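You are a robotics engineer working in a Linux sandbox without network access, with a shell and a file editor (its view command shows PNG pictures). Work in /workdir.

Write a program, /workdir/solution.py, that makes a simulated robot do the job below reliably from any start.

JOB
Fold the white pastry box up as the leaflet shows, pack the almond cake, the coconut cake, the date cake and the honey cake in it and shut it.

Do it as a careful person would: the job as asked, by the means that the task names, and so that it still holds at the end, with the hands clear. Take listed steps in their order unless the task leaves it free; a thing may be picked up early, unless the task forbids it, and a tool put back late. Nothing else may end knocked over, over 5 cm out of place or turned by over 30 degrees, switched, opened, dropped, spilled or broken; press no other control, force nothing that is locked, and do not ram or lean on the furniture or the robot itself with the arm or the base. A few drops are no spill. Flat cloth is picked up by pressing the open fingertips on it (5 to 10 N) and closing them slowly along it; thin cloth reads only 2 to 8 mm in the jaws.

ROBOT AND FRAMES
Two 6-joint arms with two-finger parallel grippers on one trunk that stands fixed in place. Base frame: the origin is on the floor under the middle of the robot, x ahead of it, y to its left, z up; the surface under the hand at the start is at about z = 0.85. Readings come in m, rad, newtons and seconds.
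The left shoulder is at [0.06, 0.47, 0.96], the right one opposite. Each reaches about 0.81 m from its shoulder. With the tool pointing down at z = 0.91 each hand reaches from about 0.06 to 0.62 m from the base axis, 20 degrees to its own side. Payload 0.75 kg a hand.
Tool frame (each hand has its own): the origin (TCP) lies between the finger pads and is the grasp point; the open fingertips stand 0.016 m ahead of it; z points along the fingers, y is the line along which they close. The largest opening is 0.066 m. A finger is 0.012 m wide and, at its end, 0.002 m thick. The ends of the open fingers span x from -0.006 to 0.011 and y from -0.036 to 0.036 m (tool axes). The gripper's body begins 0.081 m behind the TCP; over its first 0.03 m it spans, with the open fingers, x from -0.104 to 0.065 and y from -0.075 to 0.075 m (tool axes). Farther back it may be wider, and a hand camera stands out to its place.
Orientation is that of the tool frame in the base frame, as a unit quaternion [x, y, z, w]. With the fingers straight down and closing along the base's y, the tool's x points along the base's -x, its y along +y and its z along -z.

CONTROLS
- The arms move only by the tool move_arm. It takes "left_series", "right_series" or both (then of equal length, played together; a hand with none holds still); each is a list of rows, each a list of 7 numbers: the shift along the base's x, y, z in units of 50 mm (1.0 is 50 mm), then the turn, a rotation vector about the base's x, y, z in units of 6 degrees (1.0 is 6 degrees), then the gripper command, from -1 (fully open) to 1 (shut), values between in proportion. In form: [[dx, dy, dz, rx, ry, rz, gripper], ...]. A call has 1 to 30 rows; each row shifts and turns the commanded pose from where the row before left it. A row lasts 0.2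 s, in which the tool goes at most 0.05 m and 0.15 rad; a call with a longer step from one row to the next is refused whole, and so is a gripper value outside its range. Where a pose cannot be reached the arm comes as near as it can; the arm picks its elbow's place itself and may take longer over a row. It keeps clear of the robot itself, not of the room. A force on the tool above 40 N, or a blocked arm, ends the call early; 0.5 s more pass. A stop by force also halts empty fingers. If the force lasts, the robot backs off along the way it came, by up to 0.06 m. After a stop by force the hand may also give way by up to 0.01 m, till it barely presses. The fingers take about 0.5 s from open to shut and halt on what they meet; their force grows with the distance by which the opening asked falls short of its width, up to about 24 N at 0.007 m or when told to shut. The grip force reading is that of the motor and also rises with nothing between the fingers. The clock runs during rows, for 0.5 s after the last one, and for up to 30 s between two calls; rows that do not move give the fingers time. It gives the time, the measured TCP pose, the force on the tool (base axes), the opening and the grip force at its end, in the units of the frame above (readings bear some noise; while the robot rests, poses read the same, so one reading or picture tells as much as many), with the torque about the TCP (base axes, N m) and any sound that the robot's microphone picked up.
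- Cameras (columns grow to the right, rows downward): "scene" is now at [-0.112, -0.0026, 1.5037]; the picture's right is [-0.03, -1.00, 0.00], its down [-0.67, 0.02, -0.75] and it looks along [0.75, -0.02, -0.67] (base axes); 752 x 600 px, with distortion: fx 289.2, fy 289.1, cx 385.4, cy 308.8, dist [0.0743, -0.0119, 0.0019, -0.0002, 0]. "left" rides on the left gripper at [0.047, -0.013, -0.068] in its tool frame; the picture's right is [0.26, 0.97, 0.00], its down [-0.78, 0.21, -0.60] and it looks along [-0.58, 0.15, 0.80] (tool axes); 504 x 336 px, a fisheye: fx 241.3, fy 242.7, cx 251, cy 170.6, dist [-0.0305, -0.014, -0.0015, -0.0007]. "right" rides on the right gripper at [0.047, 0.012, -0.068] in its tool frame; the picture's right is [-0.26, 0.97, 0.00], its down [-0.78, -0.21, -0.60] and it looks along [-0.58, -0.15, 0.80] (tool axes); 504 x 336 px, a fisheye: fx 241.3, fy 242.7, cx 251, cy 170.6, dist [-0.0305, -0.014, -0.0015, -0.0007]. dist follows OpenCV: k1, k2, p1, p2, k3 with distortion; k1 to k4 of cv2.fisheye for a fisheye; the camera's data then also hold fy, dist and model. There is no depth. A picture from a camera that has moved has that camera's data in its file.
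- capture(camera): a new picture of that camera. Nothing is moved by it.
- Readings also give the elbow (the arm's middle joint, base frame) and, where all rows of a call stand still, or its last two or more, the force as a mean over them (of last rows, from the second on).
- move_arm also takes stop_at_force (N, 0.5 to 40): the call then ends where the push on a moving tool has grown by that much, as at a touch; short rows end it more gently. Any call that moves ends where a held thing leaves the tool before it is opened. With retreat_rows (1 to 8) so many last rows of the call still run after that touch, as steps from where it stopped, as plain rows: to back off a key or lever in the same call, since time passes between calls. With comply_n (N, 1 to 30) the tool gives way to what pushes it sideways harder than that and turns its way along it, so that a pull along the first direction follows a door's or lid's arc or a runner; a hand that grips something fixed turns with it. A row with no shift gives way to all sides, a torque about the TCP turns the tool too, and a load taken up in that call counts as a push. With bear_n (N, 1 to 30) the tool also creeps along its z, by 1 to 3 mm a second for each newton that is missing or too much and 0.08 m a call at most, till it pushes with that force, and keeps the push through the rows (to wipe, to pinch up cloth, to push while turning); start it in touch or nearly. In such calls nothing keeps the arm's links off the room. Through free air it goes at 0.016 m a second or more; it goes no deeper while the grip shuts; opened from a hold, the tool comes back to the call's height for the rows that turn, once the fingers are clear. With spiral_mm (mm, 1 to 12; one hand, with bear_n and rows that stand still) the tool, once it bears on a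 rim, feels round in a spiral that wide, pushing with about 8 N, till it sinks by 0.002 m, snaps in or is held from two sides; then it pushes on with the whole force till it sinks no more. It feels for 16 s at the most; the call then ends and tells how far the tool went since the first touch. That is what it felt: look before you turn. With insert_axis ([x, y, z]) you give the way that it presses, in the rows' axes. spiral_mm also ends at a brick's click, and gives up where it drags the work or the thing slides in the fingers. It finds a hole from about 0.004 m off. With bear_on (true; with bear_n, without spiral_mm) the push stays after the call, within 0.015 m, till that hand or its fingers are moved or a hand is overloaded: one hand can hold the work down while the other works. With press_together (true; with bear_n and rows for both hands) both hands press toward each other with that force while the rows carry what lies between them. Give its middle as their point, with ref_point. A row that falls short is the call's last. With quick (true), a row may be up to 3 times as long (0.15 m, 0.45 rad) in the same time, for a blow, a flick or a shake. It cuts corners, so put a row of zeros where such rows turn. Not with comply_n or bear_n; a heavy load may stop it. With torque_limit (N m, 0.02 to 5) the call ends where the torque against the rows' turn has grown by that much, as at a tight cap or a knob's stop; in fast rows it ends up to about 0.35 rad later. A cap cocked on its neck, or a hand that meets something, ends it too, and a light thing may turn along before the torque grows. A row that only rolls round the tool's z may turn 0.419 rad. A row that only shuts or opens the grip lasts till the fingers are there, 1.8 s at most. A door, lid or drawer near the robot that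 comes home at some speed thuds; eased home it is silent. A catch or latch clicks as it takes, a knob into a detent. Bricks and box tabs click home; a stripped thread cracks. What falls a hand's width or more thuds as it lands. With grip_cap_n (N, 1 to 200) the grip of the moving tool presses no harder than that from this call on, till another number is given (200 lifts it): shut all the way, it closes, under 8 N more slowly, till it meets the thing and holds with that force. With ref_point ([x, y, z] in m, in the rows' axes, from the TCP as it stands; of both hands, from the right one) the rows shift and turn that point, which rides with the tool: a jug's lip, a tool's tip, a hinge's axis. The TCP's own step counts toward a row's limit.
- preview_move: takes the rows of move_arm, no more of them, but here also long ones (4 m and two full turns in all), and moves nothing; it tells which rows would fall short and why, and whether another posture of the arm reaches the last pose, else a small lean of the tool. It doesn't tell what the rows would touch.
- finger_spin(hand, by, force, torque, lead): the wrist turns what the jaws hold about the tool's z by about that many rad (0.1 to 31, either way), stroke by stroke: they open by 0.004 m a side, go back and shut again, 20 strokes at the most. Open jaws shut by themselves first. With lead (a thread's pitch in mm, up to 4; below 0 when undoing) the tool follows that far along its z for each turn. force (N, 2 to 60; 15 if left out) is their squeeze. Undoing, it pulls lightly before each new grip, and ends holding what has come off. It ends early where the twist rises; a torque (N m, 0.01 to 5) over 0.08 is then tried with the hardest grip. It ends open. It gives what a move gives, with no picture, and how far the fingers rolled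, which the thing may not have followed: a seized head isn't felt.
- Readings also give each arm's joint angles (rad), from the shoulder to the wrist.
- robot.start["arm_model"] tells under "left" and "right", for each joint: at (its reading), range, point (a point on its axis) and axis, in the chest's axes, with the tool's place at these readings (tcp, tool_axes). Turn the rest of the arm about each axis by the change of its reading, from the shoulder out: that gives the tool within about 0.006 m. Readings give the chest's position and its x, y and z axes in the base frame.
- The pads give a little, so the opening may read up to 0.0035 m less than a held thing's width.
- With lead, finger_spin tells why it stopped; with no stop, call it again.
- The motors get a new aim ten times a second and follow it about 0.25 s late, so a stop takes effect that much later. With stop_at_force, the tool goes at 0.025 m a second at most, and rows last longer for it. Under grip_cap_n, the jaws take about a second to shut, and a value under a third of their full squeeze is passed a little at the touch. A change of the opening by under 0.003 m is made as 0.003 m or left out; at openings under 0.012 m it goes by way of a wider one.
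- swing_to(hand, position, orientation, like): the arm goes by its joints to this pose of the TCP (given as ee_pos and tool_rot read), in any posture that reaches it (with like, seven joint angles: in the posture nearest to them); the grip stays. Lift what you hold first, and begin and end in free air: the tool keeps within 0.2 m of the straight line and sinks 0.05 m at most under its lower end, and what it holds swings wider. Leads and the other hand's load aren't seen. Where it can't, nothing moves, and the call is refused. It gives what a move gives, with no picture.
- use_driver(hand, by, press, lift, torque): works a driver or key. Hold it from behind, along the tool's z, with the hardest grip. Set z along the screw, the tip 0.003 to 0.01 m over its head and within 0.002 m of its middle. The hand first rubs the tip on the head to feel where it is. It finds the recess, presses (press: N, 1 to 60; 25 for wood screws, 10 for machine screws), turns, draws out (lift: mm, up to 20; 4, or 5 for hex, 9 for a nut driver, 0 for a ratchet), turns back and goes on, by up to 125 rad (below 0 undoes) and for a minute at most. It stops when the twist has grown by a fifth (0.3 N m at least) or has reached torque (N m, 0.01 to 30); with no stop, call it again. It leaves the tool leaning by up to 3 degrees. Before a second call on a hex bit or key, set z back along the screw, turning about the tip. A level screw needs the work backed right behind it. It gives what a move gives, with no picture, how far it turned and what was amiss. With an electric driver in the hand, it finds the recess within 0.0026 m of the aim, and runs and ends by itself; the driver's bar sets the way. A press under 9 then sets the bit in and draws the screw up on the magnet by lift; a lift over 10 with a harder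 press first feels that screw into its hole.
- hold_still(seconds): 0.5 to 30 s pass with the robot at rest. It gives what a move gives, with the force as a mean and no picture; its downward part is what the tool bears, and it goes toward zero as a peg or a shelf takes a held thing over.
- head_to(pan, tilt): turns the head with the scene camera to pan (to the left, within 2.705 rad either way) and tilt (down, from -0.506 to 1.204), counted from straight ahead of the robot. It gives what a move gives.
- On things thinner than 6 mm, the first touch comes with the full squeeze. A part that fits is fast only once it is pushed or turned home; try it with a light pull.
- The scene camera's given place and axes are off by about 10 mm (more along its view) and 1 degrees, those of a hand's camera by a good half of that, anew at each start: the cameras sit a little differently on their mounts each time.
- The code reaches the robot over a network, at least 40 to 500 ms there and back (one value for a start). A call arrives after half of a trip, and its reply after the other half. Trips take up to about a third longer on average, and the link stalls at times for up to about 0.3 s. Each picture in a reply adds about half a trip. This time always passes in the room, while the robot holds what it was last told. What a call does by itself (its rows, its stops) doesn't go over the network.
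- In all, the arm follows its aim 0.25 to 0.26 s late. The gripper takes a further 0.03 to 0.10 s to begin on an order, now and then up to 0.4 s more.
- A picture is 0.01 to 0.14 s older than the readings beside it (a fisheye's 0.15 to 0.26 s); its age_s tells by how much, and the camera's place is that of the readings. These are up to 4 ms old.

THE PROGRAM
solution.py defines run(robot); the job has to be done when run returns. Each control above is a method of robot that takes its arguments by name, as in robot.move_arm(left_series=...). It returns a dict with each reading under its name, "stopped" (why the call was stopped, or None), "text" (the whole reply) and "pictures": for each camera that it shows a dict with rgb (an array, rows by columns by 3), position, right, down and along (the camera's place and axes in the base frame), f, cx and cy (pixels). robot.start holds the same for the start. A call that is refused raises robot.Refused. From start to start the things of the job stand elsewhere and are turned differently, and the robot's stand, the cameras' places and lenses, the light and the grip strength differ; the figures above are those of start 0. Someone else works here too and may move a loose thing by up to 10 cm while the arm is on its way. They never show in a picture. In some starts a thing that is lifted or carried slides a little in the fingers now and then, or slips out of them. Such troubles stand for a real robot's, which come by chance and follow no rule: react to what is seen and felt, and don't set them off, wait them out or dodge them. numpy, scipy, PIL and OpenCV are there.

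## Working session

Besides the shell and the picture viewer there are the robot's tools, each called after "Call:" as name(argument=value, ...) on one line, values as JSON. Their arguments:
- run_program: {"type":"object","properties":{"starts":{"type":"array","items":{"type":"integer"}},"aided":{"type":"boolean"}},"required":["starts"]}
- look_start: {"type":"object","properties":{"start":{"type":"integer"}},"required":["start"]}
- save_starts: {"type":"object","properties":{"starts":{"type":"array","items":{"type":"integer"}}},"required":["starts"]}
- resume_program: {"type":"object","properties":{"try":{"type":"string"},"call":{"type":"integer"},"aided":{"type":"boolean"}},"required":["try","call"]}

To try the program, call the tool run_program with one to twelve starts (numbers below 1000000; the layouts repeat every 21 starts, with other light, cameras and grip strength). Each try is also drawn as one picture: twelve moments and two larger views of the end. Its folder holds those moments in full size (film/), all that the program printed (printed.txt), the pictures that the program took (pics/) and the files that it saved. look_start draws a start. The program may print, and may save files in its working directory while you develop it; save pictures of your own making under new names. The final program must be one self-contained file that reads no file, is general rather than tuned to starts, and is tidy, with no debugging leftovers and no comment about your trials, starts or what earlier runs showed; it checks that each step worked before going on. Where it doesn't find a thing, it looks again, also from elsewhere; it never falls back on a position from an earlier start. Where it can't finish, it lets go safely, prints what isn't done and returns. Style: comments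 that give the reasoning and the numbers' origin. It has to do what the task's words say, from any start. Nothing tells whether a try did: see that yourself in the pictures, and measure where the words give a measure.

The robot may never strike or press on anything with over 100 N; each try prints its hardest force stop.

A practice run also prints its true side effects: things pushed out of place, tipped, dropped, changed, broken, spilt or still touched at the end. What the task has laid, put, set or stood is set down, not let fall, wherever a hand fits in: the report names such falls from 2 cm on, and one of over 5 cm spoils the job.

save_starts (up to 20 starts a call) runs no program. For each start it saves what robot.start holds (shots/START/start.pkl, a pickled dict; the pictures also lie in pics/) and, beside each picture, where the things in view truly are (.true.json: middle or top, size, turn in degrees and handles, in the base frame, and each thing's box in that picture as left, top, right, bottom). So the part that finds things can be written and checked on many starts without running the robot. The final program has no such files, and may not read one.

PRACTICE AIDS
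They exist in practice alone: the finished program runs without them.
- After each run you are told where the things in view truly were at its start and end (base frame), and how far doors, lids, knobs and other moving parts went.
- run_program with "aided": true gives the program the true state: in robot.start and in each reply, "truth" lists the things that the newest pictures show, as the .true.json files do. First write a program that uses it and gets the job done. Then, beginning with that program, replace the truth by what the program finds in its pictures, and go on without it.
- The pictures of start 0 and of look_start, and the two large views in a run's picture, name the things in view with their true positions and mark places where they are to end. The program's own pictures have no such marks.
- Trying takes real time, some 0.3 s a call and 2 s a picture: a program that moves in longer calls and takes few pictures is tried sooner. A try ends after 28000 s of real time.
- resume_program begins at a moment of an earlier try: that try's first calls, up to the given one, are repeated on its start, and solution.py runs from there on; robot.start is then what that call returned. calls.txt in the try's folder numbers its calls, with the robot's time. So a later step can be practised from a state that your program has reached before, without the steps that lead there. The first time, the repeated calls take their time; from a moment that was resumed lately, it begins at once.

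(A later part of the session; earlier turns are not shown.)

Call:
run_program(starts=[44,45,54,58,59,49,61,168], aided=true)

```text
start 44: the program ran to its end; ended at 533 s after 254 calls; force stops 0; side effects: none; picture: runs/049_start44/film.png
truly, at the start (base frame, m): white pastry box middle [0.351, 0.103, 0.851], turned -96.0 degrees; almond cake middle [0.447, -0.295, 0.864], turned 31.0 degrees; white pastry box inside top [0.353, 0.103, 0.853], turned -96.0 degrees; coconut cake middle [0.467, -0.214, 0.864], turned -59.0 degrees; date cake middle [0.365, -0.275, 0.863], turned -59.0 degrees; honey cake middle [0.386, -0.193, 0.863], turned 31.0 degrees; white pastry box right front ear middle [0.238, 0.006, 0.851], turned to -0.0 degrees (shut 90.0, open 0.0); white pastry box right side middle [0.34, -0.005, 0.851], turned to 0.0 degrees (shut 90.0, open 0.0); white pastry box front wall middle [0.253, 0.114, 0.851], turned to -0.0 degrees (shut 90.0, open 0.0); white pastry box wall top middle [0.227, 0.117, 0.851], turned to -0.0 degrees (shut 90.0, open 0.0); white pastry box inner wall middle [0.202, 0.12, 0.851], turned to -0.0 degrees (shut 90.0, open 0.0); white pastry box right back ear middle [0.438, -0.016, 0.851], turned to 0.0 degrees (shut 90.0, open 0.0); white pastry box back wall middle [0.45, 0.093, 0.851], turned to -0.0 degrees (shut 90.0, open 0.0); white pastry box left front ear middle [0.262, 0.223, 0.851], turned to -0.0 degrees (shut 90.0, open 0.0); white pastry box left side middle [0.363, 0.212, 0.851], turned to 0.0 degrees (shut 90.0, open 0.0); cake salver middle [0.416, -0.244, 0.853], turned -14.0 degrees
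truly, at the end (base frame, m): white pastry box middle [0.325, 0.041, 0.851], turned -93.0 degrees; white pastry box inside top [0.327, 0.04, 0.853], turned -93.0 degrees; white pastry box wall top middle [0.252, 0.044, 0.897], turned to 86.8 degrees (shut 90.0, open 0.0); white pastry box lid flap middle [0.26, 0.043, 0.878], turned to 87.9 degrees (shut 90.0, open 0.0); white pastry box front wall middle [0.248, 0.044, 0.874], turned to 89.3 degrees (shut 90.0, open 0.0); white pastry box inner wall middle [0.256, 0.044, 0.875], turned to 92.2 degrees (shut 90.0, open 0.0); white pastry box lid middle [0.331, 0.04, 0.896], turned to 91.9 degrees (shut 90.0, open 0.0); cake salver middle [0.426, -0.239, 0.853], turned -14.0 degrees; white pastry box left side middle [0.329, 0.127, 0.874], turned to 89.4 degrees (shut 90.0, open 0.0); white pastry box right lid wing middle [0.325, -0.039, 0.879], turned to 97.2 degrees (shut 90.0, open 0.0); white pastry box right side middle [0.321, -0.046, 0.874], turned to 89.1 degrees (shut 90.0, open 0.0); white pastry box back wall middle [0.402, 0.037, 0.874], turned to 88.4 degrees (shut 90.0, open 0.0); orange half middle [0.595, -0.375, 0.868], turned 83.0 degrees; orange half middle [0.593, -0.459, 0.868], turned 85.0 degrees; orange middle [0.551, -0.551, 0.886]; orange half middle [0.68, -0.375, 0.868], turned 88.0 degrees
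truly, parts that move: white pastry box right front ear turns from 90 (shut) to 0 (open) degrees: -0 at the start, -78.8 to 172 on the way, 89.6 at the end; white pastry box right side turns from 90 (shut) to 0 (open) degrees: 0 at the start, 0 to 161 on the way, 89.1 at the end; white pastry box front wall turns from 90 (shut) to 0 (open) degrees: -0 at the start, -0 to 90.6 on the way, 89.3 at the end; white pastry box wall top turns from 90 (shut) to 0 (open) degrees: -0 at the start, -0 to 88.5 on the way, 86.8 at the end; white pastry box inner wall turns from 90 (shut) to 0 (open) degrees: -0 at the start, -0 to 132.5 on the way, 92.2 at the end; white pastry box right back ear turns from 90 (shut) to 0 (open) degrees: 0 at the start, -78.9 to 172 on the way, 89.4 at the end; white pastry box back wall turns from 90 (shut) to 0 (open) degrees: -0 at the start, -2.2 to 90.5 on the way, 88.4 at the end; white pastry box left front ear turns from 90 (shut) to 0 (open) degrees: -0 at the start, -78 to 172 on the way, 89.6 at the end
DONE

start 45: the program ran to its end; ended at 366 s after 198 calls; force stops 1, the hardest at 40 N; side effects: cake salver was pushed out of place; picture: runs/049_start45/film.png
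truly, at the start (base frame, m): white pastry box middle [0.436, 0.238, 0.851], turned -91.0 degrees; almond cake middle [0.415, -0.065, 0.864], turned -109.0 degrees; white pastry box inside top [0.438, 0.238, 0.853], turned -91.0 degrees; coconut cake middle [0.453, -0.141, 0.864], turned 161.0 degrees; date cake middle [0.491, -0.028, 0.863], turned 161.0 degrees; honey cake middle [0.528, -0.104, 0.863], turned -109.0 degrees; white pastry box inner wall middle [0.286, 0.239, 0.851], turned to -0.0 degrees (shut 90.0, open 0.0); white pastry box wall top middle [0.311, 0.239, 0.851], turned to -0.0 degrees (shut 90.0, open 0.0); white pastry box front wall middle [0.337, 0.239, 0.851], turned to -0.0 degrees (shut 90.0, open 0.0); white pastry box right front ear middle [0.333, 0.13, 0.851], turned to -0.0 degrees (shut 90.0, open 0.0); white pastry box right side middle [0.435, 0.129, 0.851], turned to 0.0 degrees (shut 90.0, open 0.0); white pastry box left front ear middle [0.335, 0.348, 0.851], turned to -0.0 degrees (shut 90.0, open 0.0); white pastry box left side middle [0.437, 0.347, 0.851], turned to 0.0 degrees (shut 90.0, open 0.0); white pastry box right back ear middle [0.534, 0.128, 0.851], turned to 0.0 degrees (shut 90.0, open 0.0); white pastry box back wall middle [0.535, 0.237, 0.851], turned to -0.0 degrees (shut 90.0, open 0.0); orange middle [0.601, -0.45, 0.886]
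truly, at the end (base frame, m): white pastry box middle [0.252, 0.127, 0.851], turned -81.0 degrees; almond cake middle [0.351, -0.148, 0.864], turned -105.0 degrees; white pastry box inside top [0.254, 0.128, 0.853], turned -81.0 degrees; coconut cake middle [0.393, -0.22, 0.864], turned 165.0 degrees; date cake middle [0.423, -0.106, 0.863], turned 165.0 degrees; honey cake middle [0.466, -0.178, 0.863], turned -105.0 degrees; white pastry box left lid wing middle [0.429, 0.237, 0.88], turned to 97.7 degrees (shut 90.0, open 0.0); white pastry box right back ear middle [0.334, 0.079, 0.875], turned to 89.8 degrees (shut 90.0, open 0.0); white pastry box right lid wing middle [0.461, 0.061, 0.863], turned to 1.0 degrees (shut 90.0, open 0.0); white pastry box left back ear middle [0.314, 0.2, 0.875], turned to 89.5 degrees (shut 90.0, open 0.0); white pastry box lid middle [0.442, 0.159, 0.862], turned to 10.1 degrees (shut 90.0, open 0.0); white pastry box lid flap middle [0.529, 0.173, 0.876], turned to 0.4 degrees (shut 90.0, open 0.0); white pastry box right side middle [0.266, 0.042, 0.874], turned to 90.1 degrees (shut 90.0, open 0.0); white pastry box back wall middle [0.35, 0.144, 0.852], turned to -2.1 degrees (shut 90.0, open 0.0); white pastry box left side middle [0.238, 0.213, 0.874], turned to 89.0 degrees (shut 90.0, open 0.0); cake salver middle [0.408, -0.163, 0.853], turned -150.0 degrees
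truly, parts that move: white pastry box inner wall turns from 90 (shut) to 0 (open) degrees: -0 at the start, -0 to 127.9 on the way, 92.7 at the end; white pastry box wall top turns from 90 (shut) to 0 (open) degrees: -0 at the start, -0 to 87.7 on the way, 86.3 at the end; white pastry box front wall turns from 90 (shut) to 0 (open) degrees: -0 at the start, -0 to 90.7 on the way, 89.4 at the end; white pastry box right front ear turns from 90 (shut) to 0 (open) degrees: -0 at the start, -74.8 to 172 on the way, 89.6 at the end; white pastry box right side turns from 90 (shut) to 0 (open) degrees: 0 at the start, 0 to 159.8 on the way, 90.1 at the end; white pastry box left front ear turns from 90 (shut) to 0 (open) degrees: -0 at the start, -78.9 to 172 on the way, 89.6 at the end; white pastry box left side turns from 90 (shut) to 0 (open) degrees: 0 at the start, 0 to 161 on the way, 89 at the end; white pastry box right back ear turns from 90 (shut) to 0 (open) degrees: 0 at the start, -74.8 to 172 on the way, 89.8 at the end
TROUBLE the lid's right wing does not fold

start 54: the program ran to its end; ended at 622 s after 273 calls; force stops 0; side effects: none; picture: runs/049_start54/film.png
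truly, at the start (base frame, m): white pastry box middle [0.387, 0.11, 0.851], turned -121.0 degrees; almond cake middle [0.361, -0.277, 0.864], turned -12.0 degrees; white pastry box inside top [0.388, 0.109, 0.853], turned -121.0 degrees; coconut cake middle [0.431, -0.231, 0.864], turned -102.0 degrees; date cake middle [0.315, -0.207, 0.863], turned -102.0 degrees; honey cake middle [0.385, -0.161, 0.863], turned -12.0 degrees; white pastry box right side middle [0.33, 0.016, 0.851], turned to 0.0 degrees (shut 90.0, open 0.0); white pastry box right front ear middle [0.243, 0.069, 0.851], turned to -0.0 degrees (shut 90.0, open 0.0); white pastry box front wall middle [0.302, 0.161, 0.851], turned to -0.0 degrees (shut 90.0, open 0.0); white pastry box wall top middle [0.28, 0.175, 0.851], turned to 0.0 degrees (shut 90.0, open 0.0); white pastry box right back ear middle [0.415, -0.035, 0.851], turned to 0.0 degrees (shut 90.0, open 0.0); white pastry box inner wall middle [0.258, 0.188, 0.851], turned to 0.0 degrees (shut 90.0, open 0.0); cake salver middle [0.373, -0.219, 0.853], turned -57.0 degrees; white pastry box back wall middle [0.472, 0.058, 0.851], turned to -0.0 degrees (shut 90.0, open 0.0); white pastry box left side middle [0.443, 0.203, 0.851], turned to 0.0 degrees (shut 90.0, open 0.0); white pastry box left front ear middle [0.356, 0.256, 0.851], turned to -0.0 degrees (shut 90.0, open 0.0)
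truly, at the end (base frame, m): white pastry box middle [0.339, 0.057, 0.851], turned -89.0 degrees; almond cake middle [0.364, 0.077, 0.863], turned -8.0 degrees; white pastry box inside top [0.341, 0.057, 0.853], turned -89.0 degrees; coconut cake middle [0.357, 0.02, 0.863], turned -106.0 degrees; date cake middle [0.314, 0.101, 0.862], turned -88.0 degrees; honey cake middle [0.316, 0.043, 0.862], turned -9.0 degrees; white pastry box wall top middle [0.266, 0.055, 0.897], turned to 84.3 degrees (shut 90.0, open 0.0); white pastry box right lid wing middle [0.518, -0.019, 0.91], turned to 96.6 degrees (shut 90.0, open 0.0); white pastry box front wall middle [0.263, 0.055, 0.874], turned to 89.4 degrees (shut 90.0, open 0.0); white pastry box inner wall middle [0.27, 0.055, 0.875], turned to 94.8 degrees (shut 90.0, open 0.0); white pastry box right back ear middle [0.414, -0.002, 0.873], turned to 91.3 degrees (shut 90.0, open 0.0); white pastry box left side middle [0.337, 0.143, 0.874], turned to 89.7 degrees (shut 90.0, open 0.0); white pastry box right side middle [0.342, -0.029, 0.874], turned to 91.2 degrees (shut 90.0, open 0.0); white pastry box lid flap middle [0.584, 0.063, 0.948], turned to 57.8 degrees (shut 90.0, open 0.0); white pastry box lid middle [0.522, 0.061, 0.894], turned to 22.5 degrees (shut 90.0, open 0.0); cake salver middle [0.373, -0.219, 0.853], turned -57.0 degrees
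truly, parts that move: white pastry box right side turns from 90 (shut) to 0 (open) degrees: 0 at the start, 0 to 160.8 on the way, 91.2 at the end; white pastry box right front ear turns from 90 (shut) to 0 (open) degrees: -0 at the start, -78.3 to 172 on the way, 89.6 at the end; white pastry box front wall turns from 90 (shut) to 0 (open) degrees: -0 at the start, -0 to 90.7 on the way, 89.4 at the end; white pastry box wall top turns from 90 (shut) to 0 (open) degrees: 0 at the start, 0 to 87.3 on the way, 84.3 at the end; white pastry box right back ear turns from 90 (shut) to 0 (open) degrees: 0 at the start, -78.3 to 172 on the way, 91.3 at the end; white pastry box inner wall turns from 90 (shut) to 0 (open) degrees: 0 at the start, 0 to 133.4 on the way, 94.8 at the end; white pastry box back wall turns from 90 (shut) to 0 (open) degrees: -0 at the start, -2.3 to 81.2 on the way, 7.9 at the end; white pastry box left side turns from 90 (shut) to 0 (open) degrees: 0 at the start, 0 to 161.1 on the way, 89.7 at the end
TROUBLE the lid does not stay shut

start 58: the program ran to its end; ended at 510 s after 257 calls; force stops 0; side effects: none; picture: runs/049_start58/film.png
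truly, at the start (base frame, m): white pastry box middle [0.442, 0.144, 0.851], turned -61.0 degrees; almond cake middle [0.453, -0.058, 0.864], turned -156.0 degrees; white pastry box inside top [0.443, 0.145, 0.853], turned -61.0 degrees; coconut cake middle [0.423, -0.137, 0.864], turned 114.0 degrees; date cake middle [0.532, -0.088, 0.863], turned 114.0 degrees; honey cake middle [0.502, -0.166, 0.863], turned -156.0 degrees; white pastry box left front ear middle [0.3, 0.189, 0.851], turned to -0.0 degrees (shut 90.0, open 0.0); white pastry box front wall middle [0.355, 0.095, 0.851], turned to -0.0 degrees (shut 90.0, open 0.0); white pastry box wall top middle [0.333, 0.083, 0.851], turned to 0.0 degrees (shut 90.0, open 0.0); white pastry box inner wall middle [0.31, 0.07, 0.851], turned to 0.0 degrees (shut 90.0, open 0.0); white pastry box left side middle [0.389, 0.239, 0.851], turned to 0.0 degrees (shut 90.0, open 0.0); white pastry box right front ear middle [0.406, -0.001, 0.851], turned to -0.0 degrees (shut 90.0, open 0.0); white pastry box left back ear middle [0.475, 0.287, 0.851], turned to 0.0 degrees (shut 90.0, open 0.0); cake salver middle [0.478, -0.112, 0.853], turned 159.0 degrees; white pastry box right side middle [0.495, 0.049, 0.851], turned to 0.0 degrees (shut 90.0, open 0.0); white pastry box back wall middle [0.529, 0.192, 0.851], turned to 0.0 degrees (shut 90.0, open 0.0)
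truly, at the end (base frame, m): white pastry box middle [0.323, 0.103, 0.851], turned -91.0 degrees; white pastry box inside top [0.325, 0.103, 0.853], turned -91.0 degrees; white pastry box wall top middle [0.249, 0.104, 0.897], turned to 87.8 degrees (shut 90.0, open 0.0); white pastry box lid flap middle [0.258, 0.104, 0.877], turned to 86.5 degrees (shut 90.0, open 0.0); white pastry box front wall middle [0.246, 0.104, 0.874], turned to 89.3 degrees (shut 90.0, open 0.0); white pastry box lid middle [0.33, 0.103, 0.896], turned to 93.1 degrees (shut 90.0, open 0.0); white pastry box left lid wing middle [0.329, 0.185, 0.879], turned to 90.6 degrees (shut 90.0, open 0.0); cake salver middle [0.479, -0.115, 0.853], turned 160.0 degrees; white pastry box left side middle [0.325, 0.19, 0.874], turned to 89.5 degrees (shut 90.0, open 0.0); white pastry box right lid wing middle [0.326, 0.023, 0.879], turned to 97.6 degrees (shut 90.0, open 0.0); white pastry box right side middle [0.321, 0.016, 0.874], turned to 89.8 degrees (shut 90.0, open 0.0); white pastry box back wall middle [0.401, 0.101, 0.874], turned to 87.2 degrees (shut 90.0, open 0.0); orange half middle [0.595, -0.325, 0.868], turned 83.0 degrees; orange half middle [0.593, -0.409, 0.868], turned 85.0 degrees; orange half middle [0.68, -0.325, 0.868], turned 88.0 degrees; orange middle [0.551, -0.501, 0.886]
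truly, parts that move: white pastry box left front ear turns from 90 (shut) to 0 (open) degrees: -0 at the start, -78.9 to 172 on the way, 89.6 at the end; white pastry box front wall turns from 90 (shut) to 0 (open) degrees: -0 at the start, -0 to 90.6 on the way, 89.3 at the end; white pastry box wall top turns from 90 (shut) to 0 (open) degrees: 0 at the start, 0 to 89.6 on the way, 87.8 at the end; white pastry box inner wall turns from 90 (shut) to 0 (open) degrees: 0 at the start, 0 to 129.3 on the way, 91.3 at the end; white pastry box left side turns from 90 (shut) to 0 (open) degrees: 0 at the start, 0 to 161.4 on the way, 89.5 at the end; white pastry box right front ear turns from 90 (shut) to 0 (open) degrees: -0 at the start, -76 to 172 on the way, 89.6 at the end; white pastry box left back ear turns from 90 (shut) to 0 (open) degrees: 0 at the start, -78.9 to 172 on the way, 89.6 at the end; white pastry box right side turns from 90 (shut) to 0 (open) degrees: 0 at the start, 0 to 160.1 on the way, 89.8 at the end
DONE

start 59: the program ran to its end; ended at 263 s after 127 calls; force stops 0; side effects: cake salver was pushed out of place; picture: runs/049_start59/film.png
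truly, at the start (base frame, m): white pastry box middle [0.431, 0.286, 0.851], turned -103.0 degrees; almond cake middle [0.483, -0.041, 0.864], turned 130.0 degrees; white pastry box inside top [0.432, 0.286, 0.853], turned -103.0 degrees; coconut cake middle [0.399, -0.033, 0.864], turned 40.0 degrees; date cake middle [0.475, -0.124, 0.863], turned 40.0 degrees; honey cake middle [0.391, -0.117, 0.863], turned 130.0 degrees; white pastry box right front ear middle [0.307, 0.203, 0.851], turned to -0.0 degrees (shut 90.0, open 0.0); white pastry box right side middle [0.406, 0.18, 0.851], turned to 0.0 degrees (shut 90.0, open 0.0); white pastry box front wall middle [0.334, 0.309, 0.851], turned to -0.0 degrees (shut 90.0, open 0.0); cake salver middle [0.437, -0.079, 0.853], turned 85.0 degrees; white pastry box wall top middle [0.309, 0.315, 0.851], turned to -0.0 degrees (shut 90.0, open 0.0); white pastry box inner wall middle [0.284, 0.321, 0.851], turned to -0.0 degrees (shut 90.0, open 0.0); white pastry box right back ear middle [0.502, 0.157, 0.851], turned to 0.0 degrees (shut 90.0, open 0.0); white pastry box back wall middle [0.527, 0.263, 0.851], turned to -0.0 degrees (shut 90.0, open 0.0); white pastry box left front ear middle [0.357, 0.416, 0.851], turned to -0.0 degrees (shut 90.0, open 0.0); white pastry box left side middle [0.456, 0.392, 0.851], turned to 0.0 degrees (shut 90.0, open 0.0)
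truly, at the end (base frame, m): white pastry box middle [0.411, 0.104, 0.852], turned -88.0 degrees; almond cake middle [0.447, -0.118, 0.864], turned 137.0 degrees; white pastry box inside top [0.413, 0.104, 0.853], turned -88.0 degrees; coconut cake middle [0.363, -0.121, 0.864], turned 47.0 degrees; date cake middle [0.45, -0.202, 0.863], turned 47.0 degrees; honey cake middle [0.364, -0.206, 0.863], turned 136.0 degrees; white pastry box wall top middle [0.338, 0.101, 0.897], turned to 81.1 degrees (shut 90.0, open 0.0); white pastry box left side middle [0.408, 0.19, 0.874], turned to 90.7 degrees (shut 90.0, open 0.0); white pastry box right side middle [0.414, 0.018, 0.874], turned to 90.6 degrees (shut 90.0, open 0.0); white pastry box inner wall middle [0.342, 0.102, 0.875], turned to 97.9 degrees (shut 90.0, open 0.0); white pastry box front wall middle [0.334, 0.101, 0.874], turned to 89.4 degrees (shut 90.0, open 0.0); white pastry box left back ear middle [0.482, 0.167, 0.874], turned to 91.0 degrees (shut 90.0, open 0.0); white pastry box right back ear middle [0.486, 0.046, 0.874], turned to 90.9 degrees (shut 90.0, open 0.0); white pastry box back wall middle [0.51, 0.108, 0.852], turned to -0.1 degrees (shut 90.0, open 0.0); cake salver middle [0.406, -0.164, 0.853], turned 92.0 degrees; white pastry box right lid wing middle [0.611, 0.012, 0.852], turned to 0.3 degrees (shut 90.0, open 0.0)
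truly, parts that move: white pastry box right front ear turns from 90 (shut) to 0 (open) degrees: -0 at the start, -77.3 to 172 on the way, 89.6 at the end; white pastry box right side turns from 90 (shut) to 0 (open) degrees: 0 at the start, 0 to 160.5 on the way, 90.6 at the end; white pastry box front wall turns from 90 (shut) to 0 (open) degrees: -0 at the start, -0 to 90.7 on the way, 89.4 at the end; white pastry box wall top turns from 90 (shut) to 0 (open) degrees: -0 at the start, -0 to 82.2 on the way, 81.1 at the end; white pastry box inner wall turns from 90 (shut) to 0 (open) degrees: -0 at the start, -0 to 135.7 on the way, 97.9 at the end; white pastry box right back ear turns from 90 (shut) to 0 (open) degrees: 0 at the start, -77.2 to 172 on the way, 90.9 at the end; white pastry box back wall turns from 90 (shut) to 0 (open) degrees: -0 at the start, -1.1 to 0.3 on the way, -0.1 at the end; white pastry box left front ear turns from 90 (shut) to 0 (open) degrees: -0 at the start, -78.7 to 172 on the way, 89.6 at the end
TROUBLE the box is not to be seen where it should be

start 49: the program ran to its end; ended at 484 s after 243 calls; force stops 0; side effects: none; picture: runs/049_start49/film.png
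truly, at the start (base frame, m): white pastry box middle [0.426, 0.175, 0.851], turned -82.0 degrees; almond cake middle [0.552, -0.214, 0.864], turned 43.0 degrees; white pastry box inside top [0.428, 0.176, 0.853], turned -82.0 degrees; coconut cake middle [0.554, -0.13, 0.864], turned -47.0 degrees; date cake middle [0.468, -0.211, 0.863], turned -47.0 degrees; honey cake middle [0.47, -0.127, 0.863], turned 43.0 degrees; white pastry box front wall middle [0.328, 0.161, 0.851], turned to -0.0 degrees (shut 90.0, open 0.0); white pastry box wall top middle [0.303, 0.157, 0.851], turned to 0.0 degrees (shut 90.0, open 0.0); white pastry box inner wall middle [0.277, 0.153, 0.851], turned to 0.0 degrees (shut 90.0, open 0.0); white pastry box right front ear middle [0.342, 0.052, 0.851], turned to -0.0 degrees (shut 90.0, open 0.0); white pastry box left front ear middle [0.31, 0.268, 0.851], turned to -0.0 degrees (shut 90.0, open 0.0); white pastry box right side middle [0.443, 0.067, 0.851], turned to 0.0 degrees (shut 90.0, open 0.0); white pastry box left side middle [0.41, 0.283, 0.851], turned to 0.0 degrees (shut 90.0, open 0.0); white pastry box back wall middle [0.525, 0.19, 0.851], turned to -0.0 degrees (shut 90.0, open 0.0); white pastry box right back ear middle [0.54, 0.082, 0.851], turned to 0.0 degrees (shut 90.0, open 0.0); white pastry box left back ear middle [0.508, 0.298, 0.851], turned to 0.0 degrees (shut 90.0, open 0.0)
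truly, at the end (base frame, m): white pastry box middle [0.324, 0.104, 0.851], turned -92.0 degrees; white pastry box inside top [0.326, 0.104, 0.853], turned -92.0 degrees; white pastry box wall top middle [0.251, 0.107, 0.897], turned to 87.0 degrees (shut 90.0, open 0.0); white pastry box lid flap middle [0.259, 0.107, 0.877], turned to 86.2 degrees (shut 90.0, open 0.0); white pastry box front wall middle [0.248, 0.107, 0.874], turned to 89.3 degrees (shut 90.0, open 0.0); white pastry box lid middle [0.331, 0.104, 0.896], turned to 93.4 degrees (shut 90.0, open 0.0); cake salver middle [0.522, -0.161, 0.853], turned -1.0 degrees; white pastry box left side middle [0.328, 0.191, 0.874], turned to 89.8 degrees (shut 90.0, open 0.0); white pastry box right lid wing middle [0.325, 0.024, 0.879], turned to 95.9 degrees (shut 90.0, open 0.0); white pastry box right side middle [0.321, 0.018, 0.874], turned to 89.8 degrees (shut 90.0, open 0.0); white pastry box back wall middle [0.402, 0.101, 0.874], turned to 87.3 degrees (shut 90.0, open 0.0); orange half middle [0.595, -0.325, 0.868], turned 83.0 degrees; white pastry box right back ear middle [0.395, 0.04, 0.874], turned to 89.4 degrees (shut 90.0, open 0.0); orange half middle [0.593, -0.409, 0.868], turned 85.0 degrees; orange half middle [0.68, -0.325, 0.868], turned 88.0 degrees; orange middle [0.551, -0.501, 0.886]
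truly, parts that move: white pastry box front wall turns from 90 (shut) to 0 (open) degrees: -0 at the start, -0 to 90.6 on the way, 89.3 at the end; white pastry box wall top turns from 90 (shut) to 0 (open) degrees: 0 at the start, 0 to 88.8 on the way, 87 at the end; white pastry box inner wall turns from 90 (shut) to 0 (open) degrees: 0 at the start, 0 to 129.8 on the way, 92 at the end; white pastry box right front ear turns from 90 (shut) to 0 (open) degrees: -0 at the start, -75.1 to 172 on the way, 89.6 at the end; white pastry box left front ear turns from 90 (shut) to 0 (open) degrees: -0 at the start, -78.9 to 172 on the way, 89.6 at the end; white pastry box right side turns from 90 (shut) to 0 (open) degrees: 0 at the start, 0 to 159.8 on the way, 89.8 at the end; white pastry box left side turns from 90 (shut) to 0 (open) degrees: 0 at the start, 0 to 161.1 on the way, 89.8 at the end; white pastry box back wall turns from 90 (shut) to 0 (open) degrees: -0 at the start, -2.3 to 90.5 on the way, 87.3 at the end
DONE

start 61: the program ran to its end; ended at 565 s after 295 calls; force stops 0; side effects: none; picture: runs/049_start61/film.png
truly, at the start (base frame, m): white pastry box middle [0.474, 0.286, 0.851], turned -83.0 degrees; almond cake middle [0.418, -0.139, 0.864], turned -31.0 degrees; white pastry box inside top [0.476, 0.286, 0.853], turned -83.0 degrees; coconut cake middle [0.499, -0.118, 0.864], turned -121.0 degrees; date cake middle [0.397, -0.057, 0.863], turned -121.0 degrees; honey cake middle [0.479, -0.037, 0.863], turned -31.0 degrees; cake salver middle [0.448, -0.088, 0.853], turned -76.0 degrees; white pastry box inner wall middle [0.325, 0.266, 0.851], turned to 0.0 degrees (shut 90.0, open 0.0); white pastry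 box wall top middle [0.35, 0.27, 0.851], turned to 0.0 degrees (shut 90.0, open 0.0); white pastry box front wall middle [0.376, 0.273, 0.851], turned to -0.0 degrees (shut 90.0, open 0.0); white pastry box right front ear middle [0.387, 0.164, 0.851], turned to -0.0 degrees (shut 90.0, open 0.0); white pastry box left front ear middle [0.359, 0.381, 0.851], turned to -0.0 degrees (shut 90.0, open 0.0); white pastry box right side middle [0.488, 0.178, 0.851], turned to 0.0 degrees (shut 90.0, open 0.0); white pastry box left side middle [0.46, 0.394, 0.851], turned to 0.0 degrees (shut 90.0, open 0.0); white pastry box back wall middle [0.573, 0.299, 0.851], turned to -0.0 degrees (shut 90.0, open 0.0); white pastry box right back ear middle [0.586, 0.191, 0.851], turned to 0.0 degrees (shut 90.0, open 0.0)
truly, at the end (base frame, m): white pastry box middle [0.377, 0.106, 0.851], turned -90.0 degrees; white pastry box inside top [0.379, 0.106, 0.853], turned -90.0 degrees; white pastry box wall top middle [0.303, 0.106, 0.897], turned to 86.3 degrees (shut 90.0, open 0.0); white pastry box lid flap middle [0.312, 0.106, 0.878], turned to 86.7 degrees (shut 90.0, open 0.0); white pastry box front wall middle [0.3, 0.106, 0.874], turned to 89.4 degrees (shut 90.0, open 0.0); white pastry box inner wall middle [0.307, 0.106, 0.875], turned to 92.8 degrees (shut 90.0, open 0.0); white pastry box lid middle [0.384, 0.106, 0.896], turned to 92.8 degrees (shut 90.0, open 0.0); white pastry box left side middle [0.378, 0.193, 0.874], turned to 89.4 degrees (shut 90.0, open 0.0); cake salver middle [0.457, -0.081, 0.853], turned -72.0 degrees; white pastry box right lid wing middle [0.381, 0.026, 0.879], turned to 97.2 degrees (shut 90.0, open 0.0); white pastry box right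 side middle [0.376, 0.02, 0.874], turned to 90.7 degrees (shut 90.0, open 0.0); white pastry box back wall middle [0.455, 0.105, 0.874], turned to 87.2 degrees (shut 90.0, open 0.0); orange half middle [0.645, -0.225, 0.868], turned 83.0 degrees; orange half middle [0.643, -0.309, 0.868], turned 85.0 degrees; orange middle [0.601, -0.401, 0.886]; orange half middle [0.73, -0.225, 0.868], turned 88.0 degrees
truly, parts that move: white pastry box inner wall turns from 90 (shut) to 0 (open) degrees: 0 at the start, 0 to 132.5 on the way, 92.8 at the end; white pastry box wall top turns from 90 (shut) to 0 (open) degrees: 0 at the start, 0 to 87.9 on the way, 86.3 at the end; white pastry box front wall turns from 90 (shut) to 0 (open) degrees: -0 at the start, -0 to 90.7 on the way, 89.4 at the end; white pastry box right front ear turns from 90 (shut) to 0 (open) degrees: -0 at the start, -77.2 to 172 on the way, 89.6 at the end; white pastry box left front ear turns from 90 (shut) to 0 (open) degrees: -0 at the start, -78.7 to 172 on the way, 89.6 at the end; white pastry box right side turns from 90 (shut) to 0 (open) degrees: 0 at the start, 0 to 160.5 on the way, 90.7 at the end; white pastry box left side turns from 90 (shut) to 0 (open) degrees: 0 at the start, 0 to 160.9 on the way, 89.4 at the end; white pastry box back wall turns from 90 (shut) to 0 (open) degrees: -0 at the start, -2.2 to 90.5 on the way, 87.2 at the end
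DONE

start 168: the program ran to its end; ended at 543 s after 251 calls; force stops 1, the hardest at 43 N; side effects: none; picture: runs/049_start168/film.png
truly, at the start (base frame, m): white pastry box middle [0.41, 0.189, 0.851], turned -94.0 degrees; almond cake middle [0.371, -0.217, 0.864], turned -14.0 degrees; white pastry box inside top [0.412, 0.189, 0.853], turned -94.0 degrees; coconut cake middle [0.443, -0.173, 0.864], turned -104.0 degrees; date cake middle [0.327, -0.145, 0.863], turned -104.0 degrees; honey cake middle [0.399, -0.101, 0.863], turned -14.0 degrees; white pastry box right front ear middle [0.301, 0.088, 0.851], turned to -0.0 degrees (shut 90.0, open 0.0); white pastry box front wall middle [0.311, 0.196, 0.851], turned to -0.0 degrees (shut 90.0, open 0.0); white pastry box wall top middle [0.285, 0.198, 0.851], turned to -0.0 degrees (shut 90.0, open 0.0); white pastry box inner wall middle [0.26, 0.2, 0.851], turned to -0.0 degrees (shut 90.0, open 0.0); white pastry box right side middle [0.402, 0.08, 0.851], turned to 0.0 degrees (shut 90.0, open 0.0); white pastry box left front ear middle [0.316, 0.305, 0.851], turned to -0.0 degrees (shut 90.0, open 0.0); white pastry box left side middle [0.418, 0.298, 0.851], turned to 0.0 degrees (shut 90.0, open 0.0); cake salver middle [0.385, -0.159, 0.853], turned -59.0 degrees; white pastry box right back ear middle [0.5, 0.073, 0.851], turned to 0.0 degrees (shut 90.0, open 0.0); white pastry box back wall middle [0.509, 0.182, 0.851], turned to -0.0 degrees (shut 90.0, open 0.0)
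truly, at the end (base frame, m): white pastry box middle [0.327, 0.108, 0.851], turned -91.0 degrees; white pastry box inside top [0.328, 0.108, 0.853], turned -91.0 degrees; white pastry box wall top middle [0.253, 0.109, 0.897], turned to 86.9 degrees (shut 90.0, open 0.0); white pastry box front wall middle [0.25, 0.109, 0.874], turned to 89.4 degrees (shut 90.0, open 0.0); white pastry box inner wall middle [0.257, 0.109, 0.875], turned to 92.2 degrees (shut 90.0, open 0.0); white pastry box lid flap middle [0.262, 0.109, 0.874], turned to 85.4 degrees (shut 90.0, open 0.0); white pastry box lid middle [0.334, 0.108, 0.894], turned to 94.3 degrees (shut 90.0, open 0.0); white pastry box left side middle [0.329, 0.194, 0.874], turned to 89.7 degrees (shut 90.0, open 0.0); white pastry box right lid wing middle [0.33, 0.028, 0.877], turned to 97.8 degrees (shut 90.0, open 0.0); white pastry box right side middle [0.325, 0.021, 0.874], turned to 90.0 degrees (shut 90.0, open 0.0); cake salver middle [0.385, -0.159, 0.853], turned -59.0 degrees; white pastry box back wall middle [0.404, 0.106, 0.874], turned to 87.3 degrees (shut 90.0, open 0.0); orange half middle [0.595, -0.325, 0.868], turned 83.0 degrees; orange half middle [0.68, -0.325, 0.868], turned 88.0 degrees; orange half middle [0.593, -0.409, 0.868], turned 85.0 degrees
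truly, parts that move: white pastry box right front ear turns from 90 (shut) to 0 (open) degrees: -0 at the start, -73.9 to 172 on the way, 89.6 at the end; white pastry box front wall turns from 90 (shut) to 0 (open) degrees: -0 at the start, -0 to 90.6 on the way, 89.4 at the end; white pastry box wall top turns from 90 (shut) to 0 (open) degrees: -0 at the start, -0 to 88.3 on the way, 86.9 at the end; white pastry box inner wall turns from 90 (shut) to 0 (open) degrees: -0 at the start, -0 to 131 on the way, 92.2 at the end; white pastry box right side turns from 90 (shut) to 0 (open) degrees: 0 at the start, 0 to 159.5 on the way, 90 at the end; white pastry box left front ear turns from 90 (shut) to 0 (open) degrees: -0 at the start, -78.9 to 172 on the way, 89.6 at the end; white pastry box left side turns from 90 (shut) to 0 (open) degrees: 0 at the start, 0 to 161.2 on the way, 89.7 at the end; white pastry box right back ear turns from 90 (shut) to 0 (open) degrees: 0 at the start, -73.8 to 172 on the way, 89.4 at the end
DONE
```

```bash
cd /workdir && python3 dev/sum.py '049_start45' '049_start54' '049_start59' 2>&1 | cut -c1-200 | head -80; wc -l dev/p[0-9]_*.py
```

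```text
start45 pre17 rsl14 rsr22 fer12 fel12 cf18 rf26 fl10 fwl22 fwr43 ["TROUBLE the lid's right wing does not fold"]
    98:roll_front/left 99:roll_front/force (114 l 0.62 err 2,-4,-1 [('to', 45, 83), ('in', 59, 96)]) (120 l 0.62 err 2,-2,-1 [('to', 43, 86), ('in', 62, 93)])
  175 dev/p1_geom.py
  245 dev/p2_box.py
  187 dev/p3_belief.py
  207 dev/p4_motion.py
  128 dev/p5_find.py
  279 dev/p6_bench.py
  275 dev/p7_tray.py
  261 dev/p8_lid.py
  158 dev/p9_job.py
 1915 total
```

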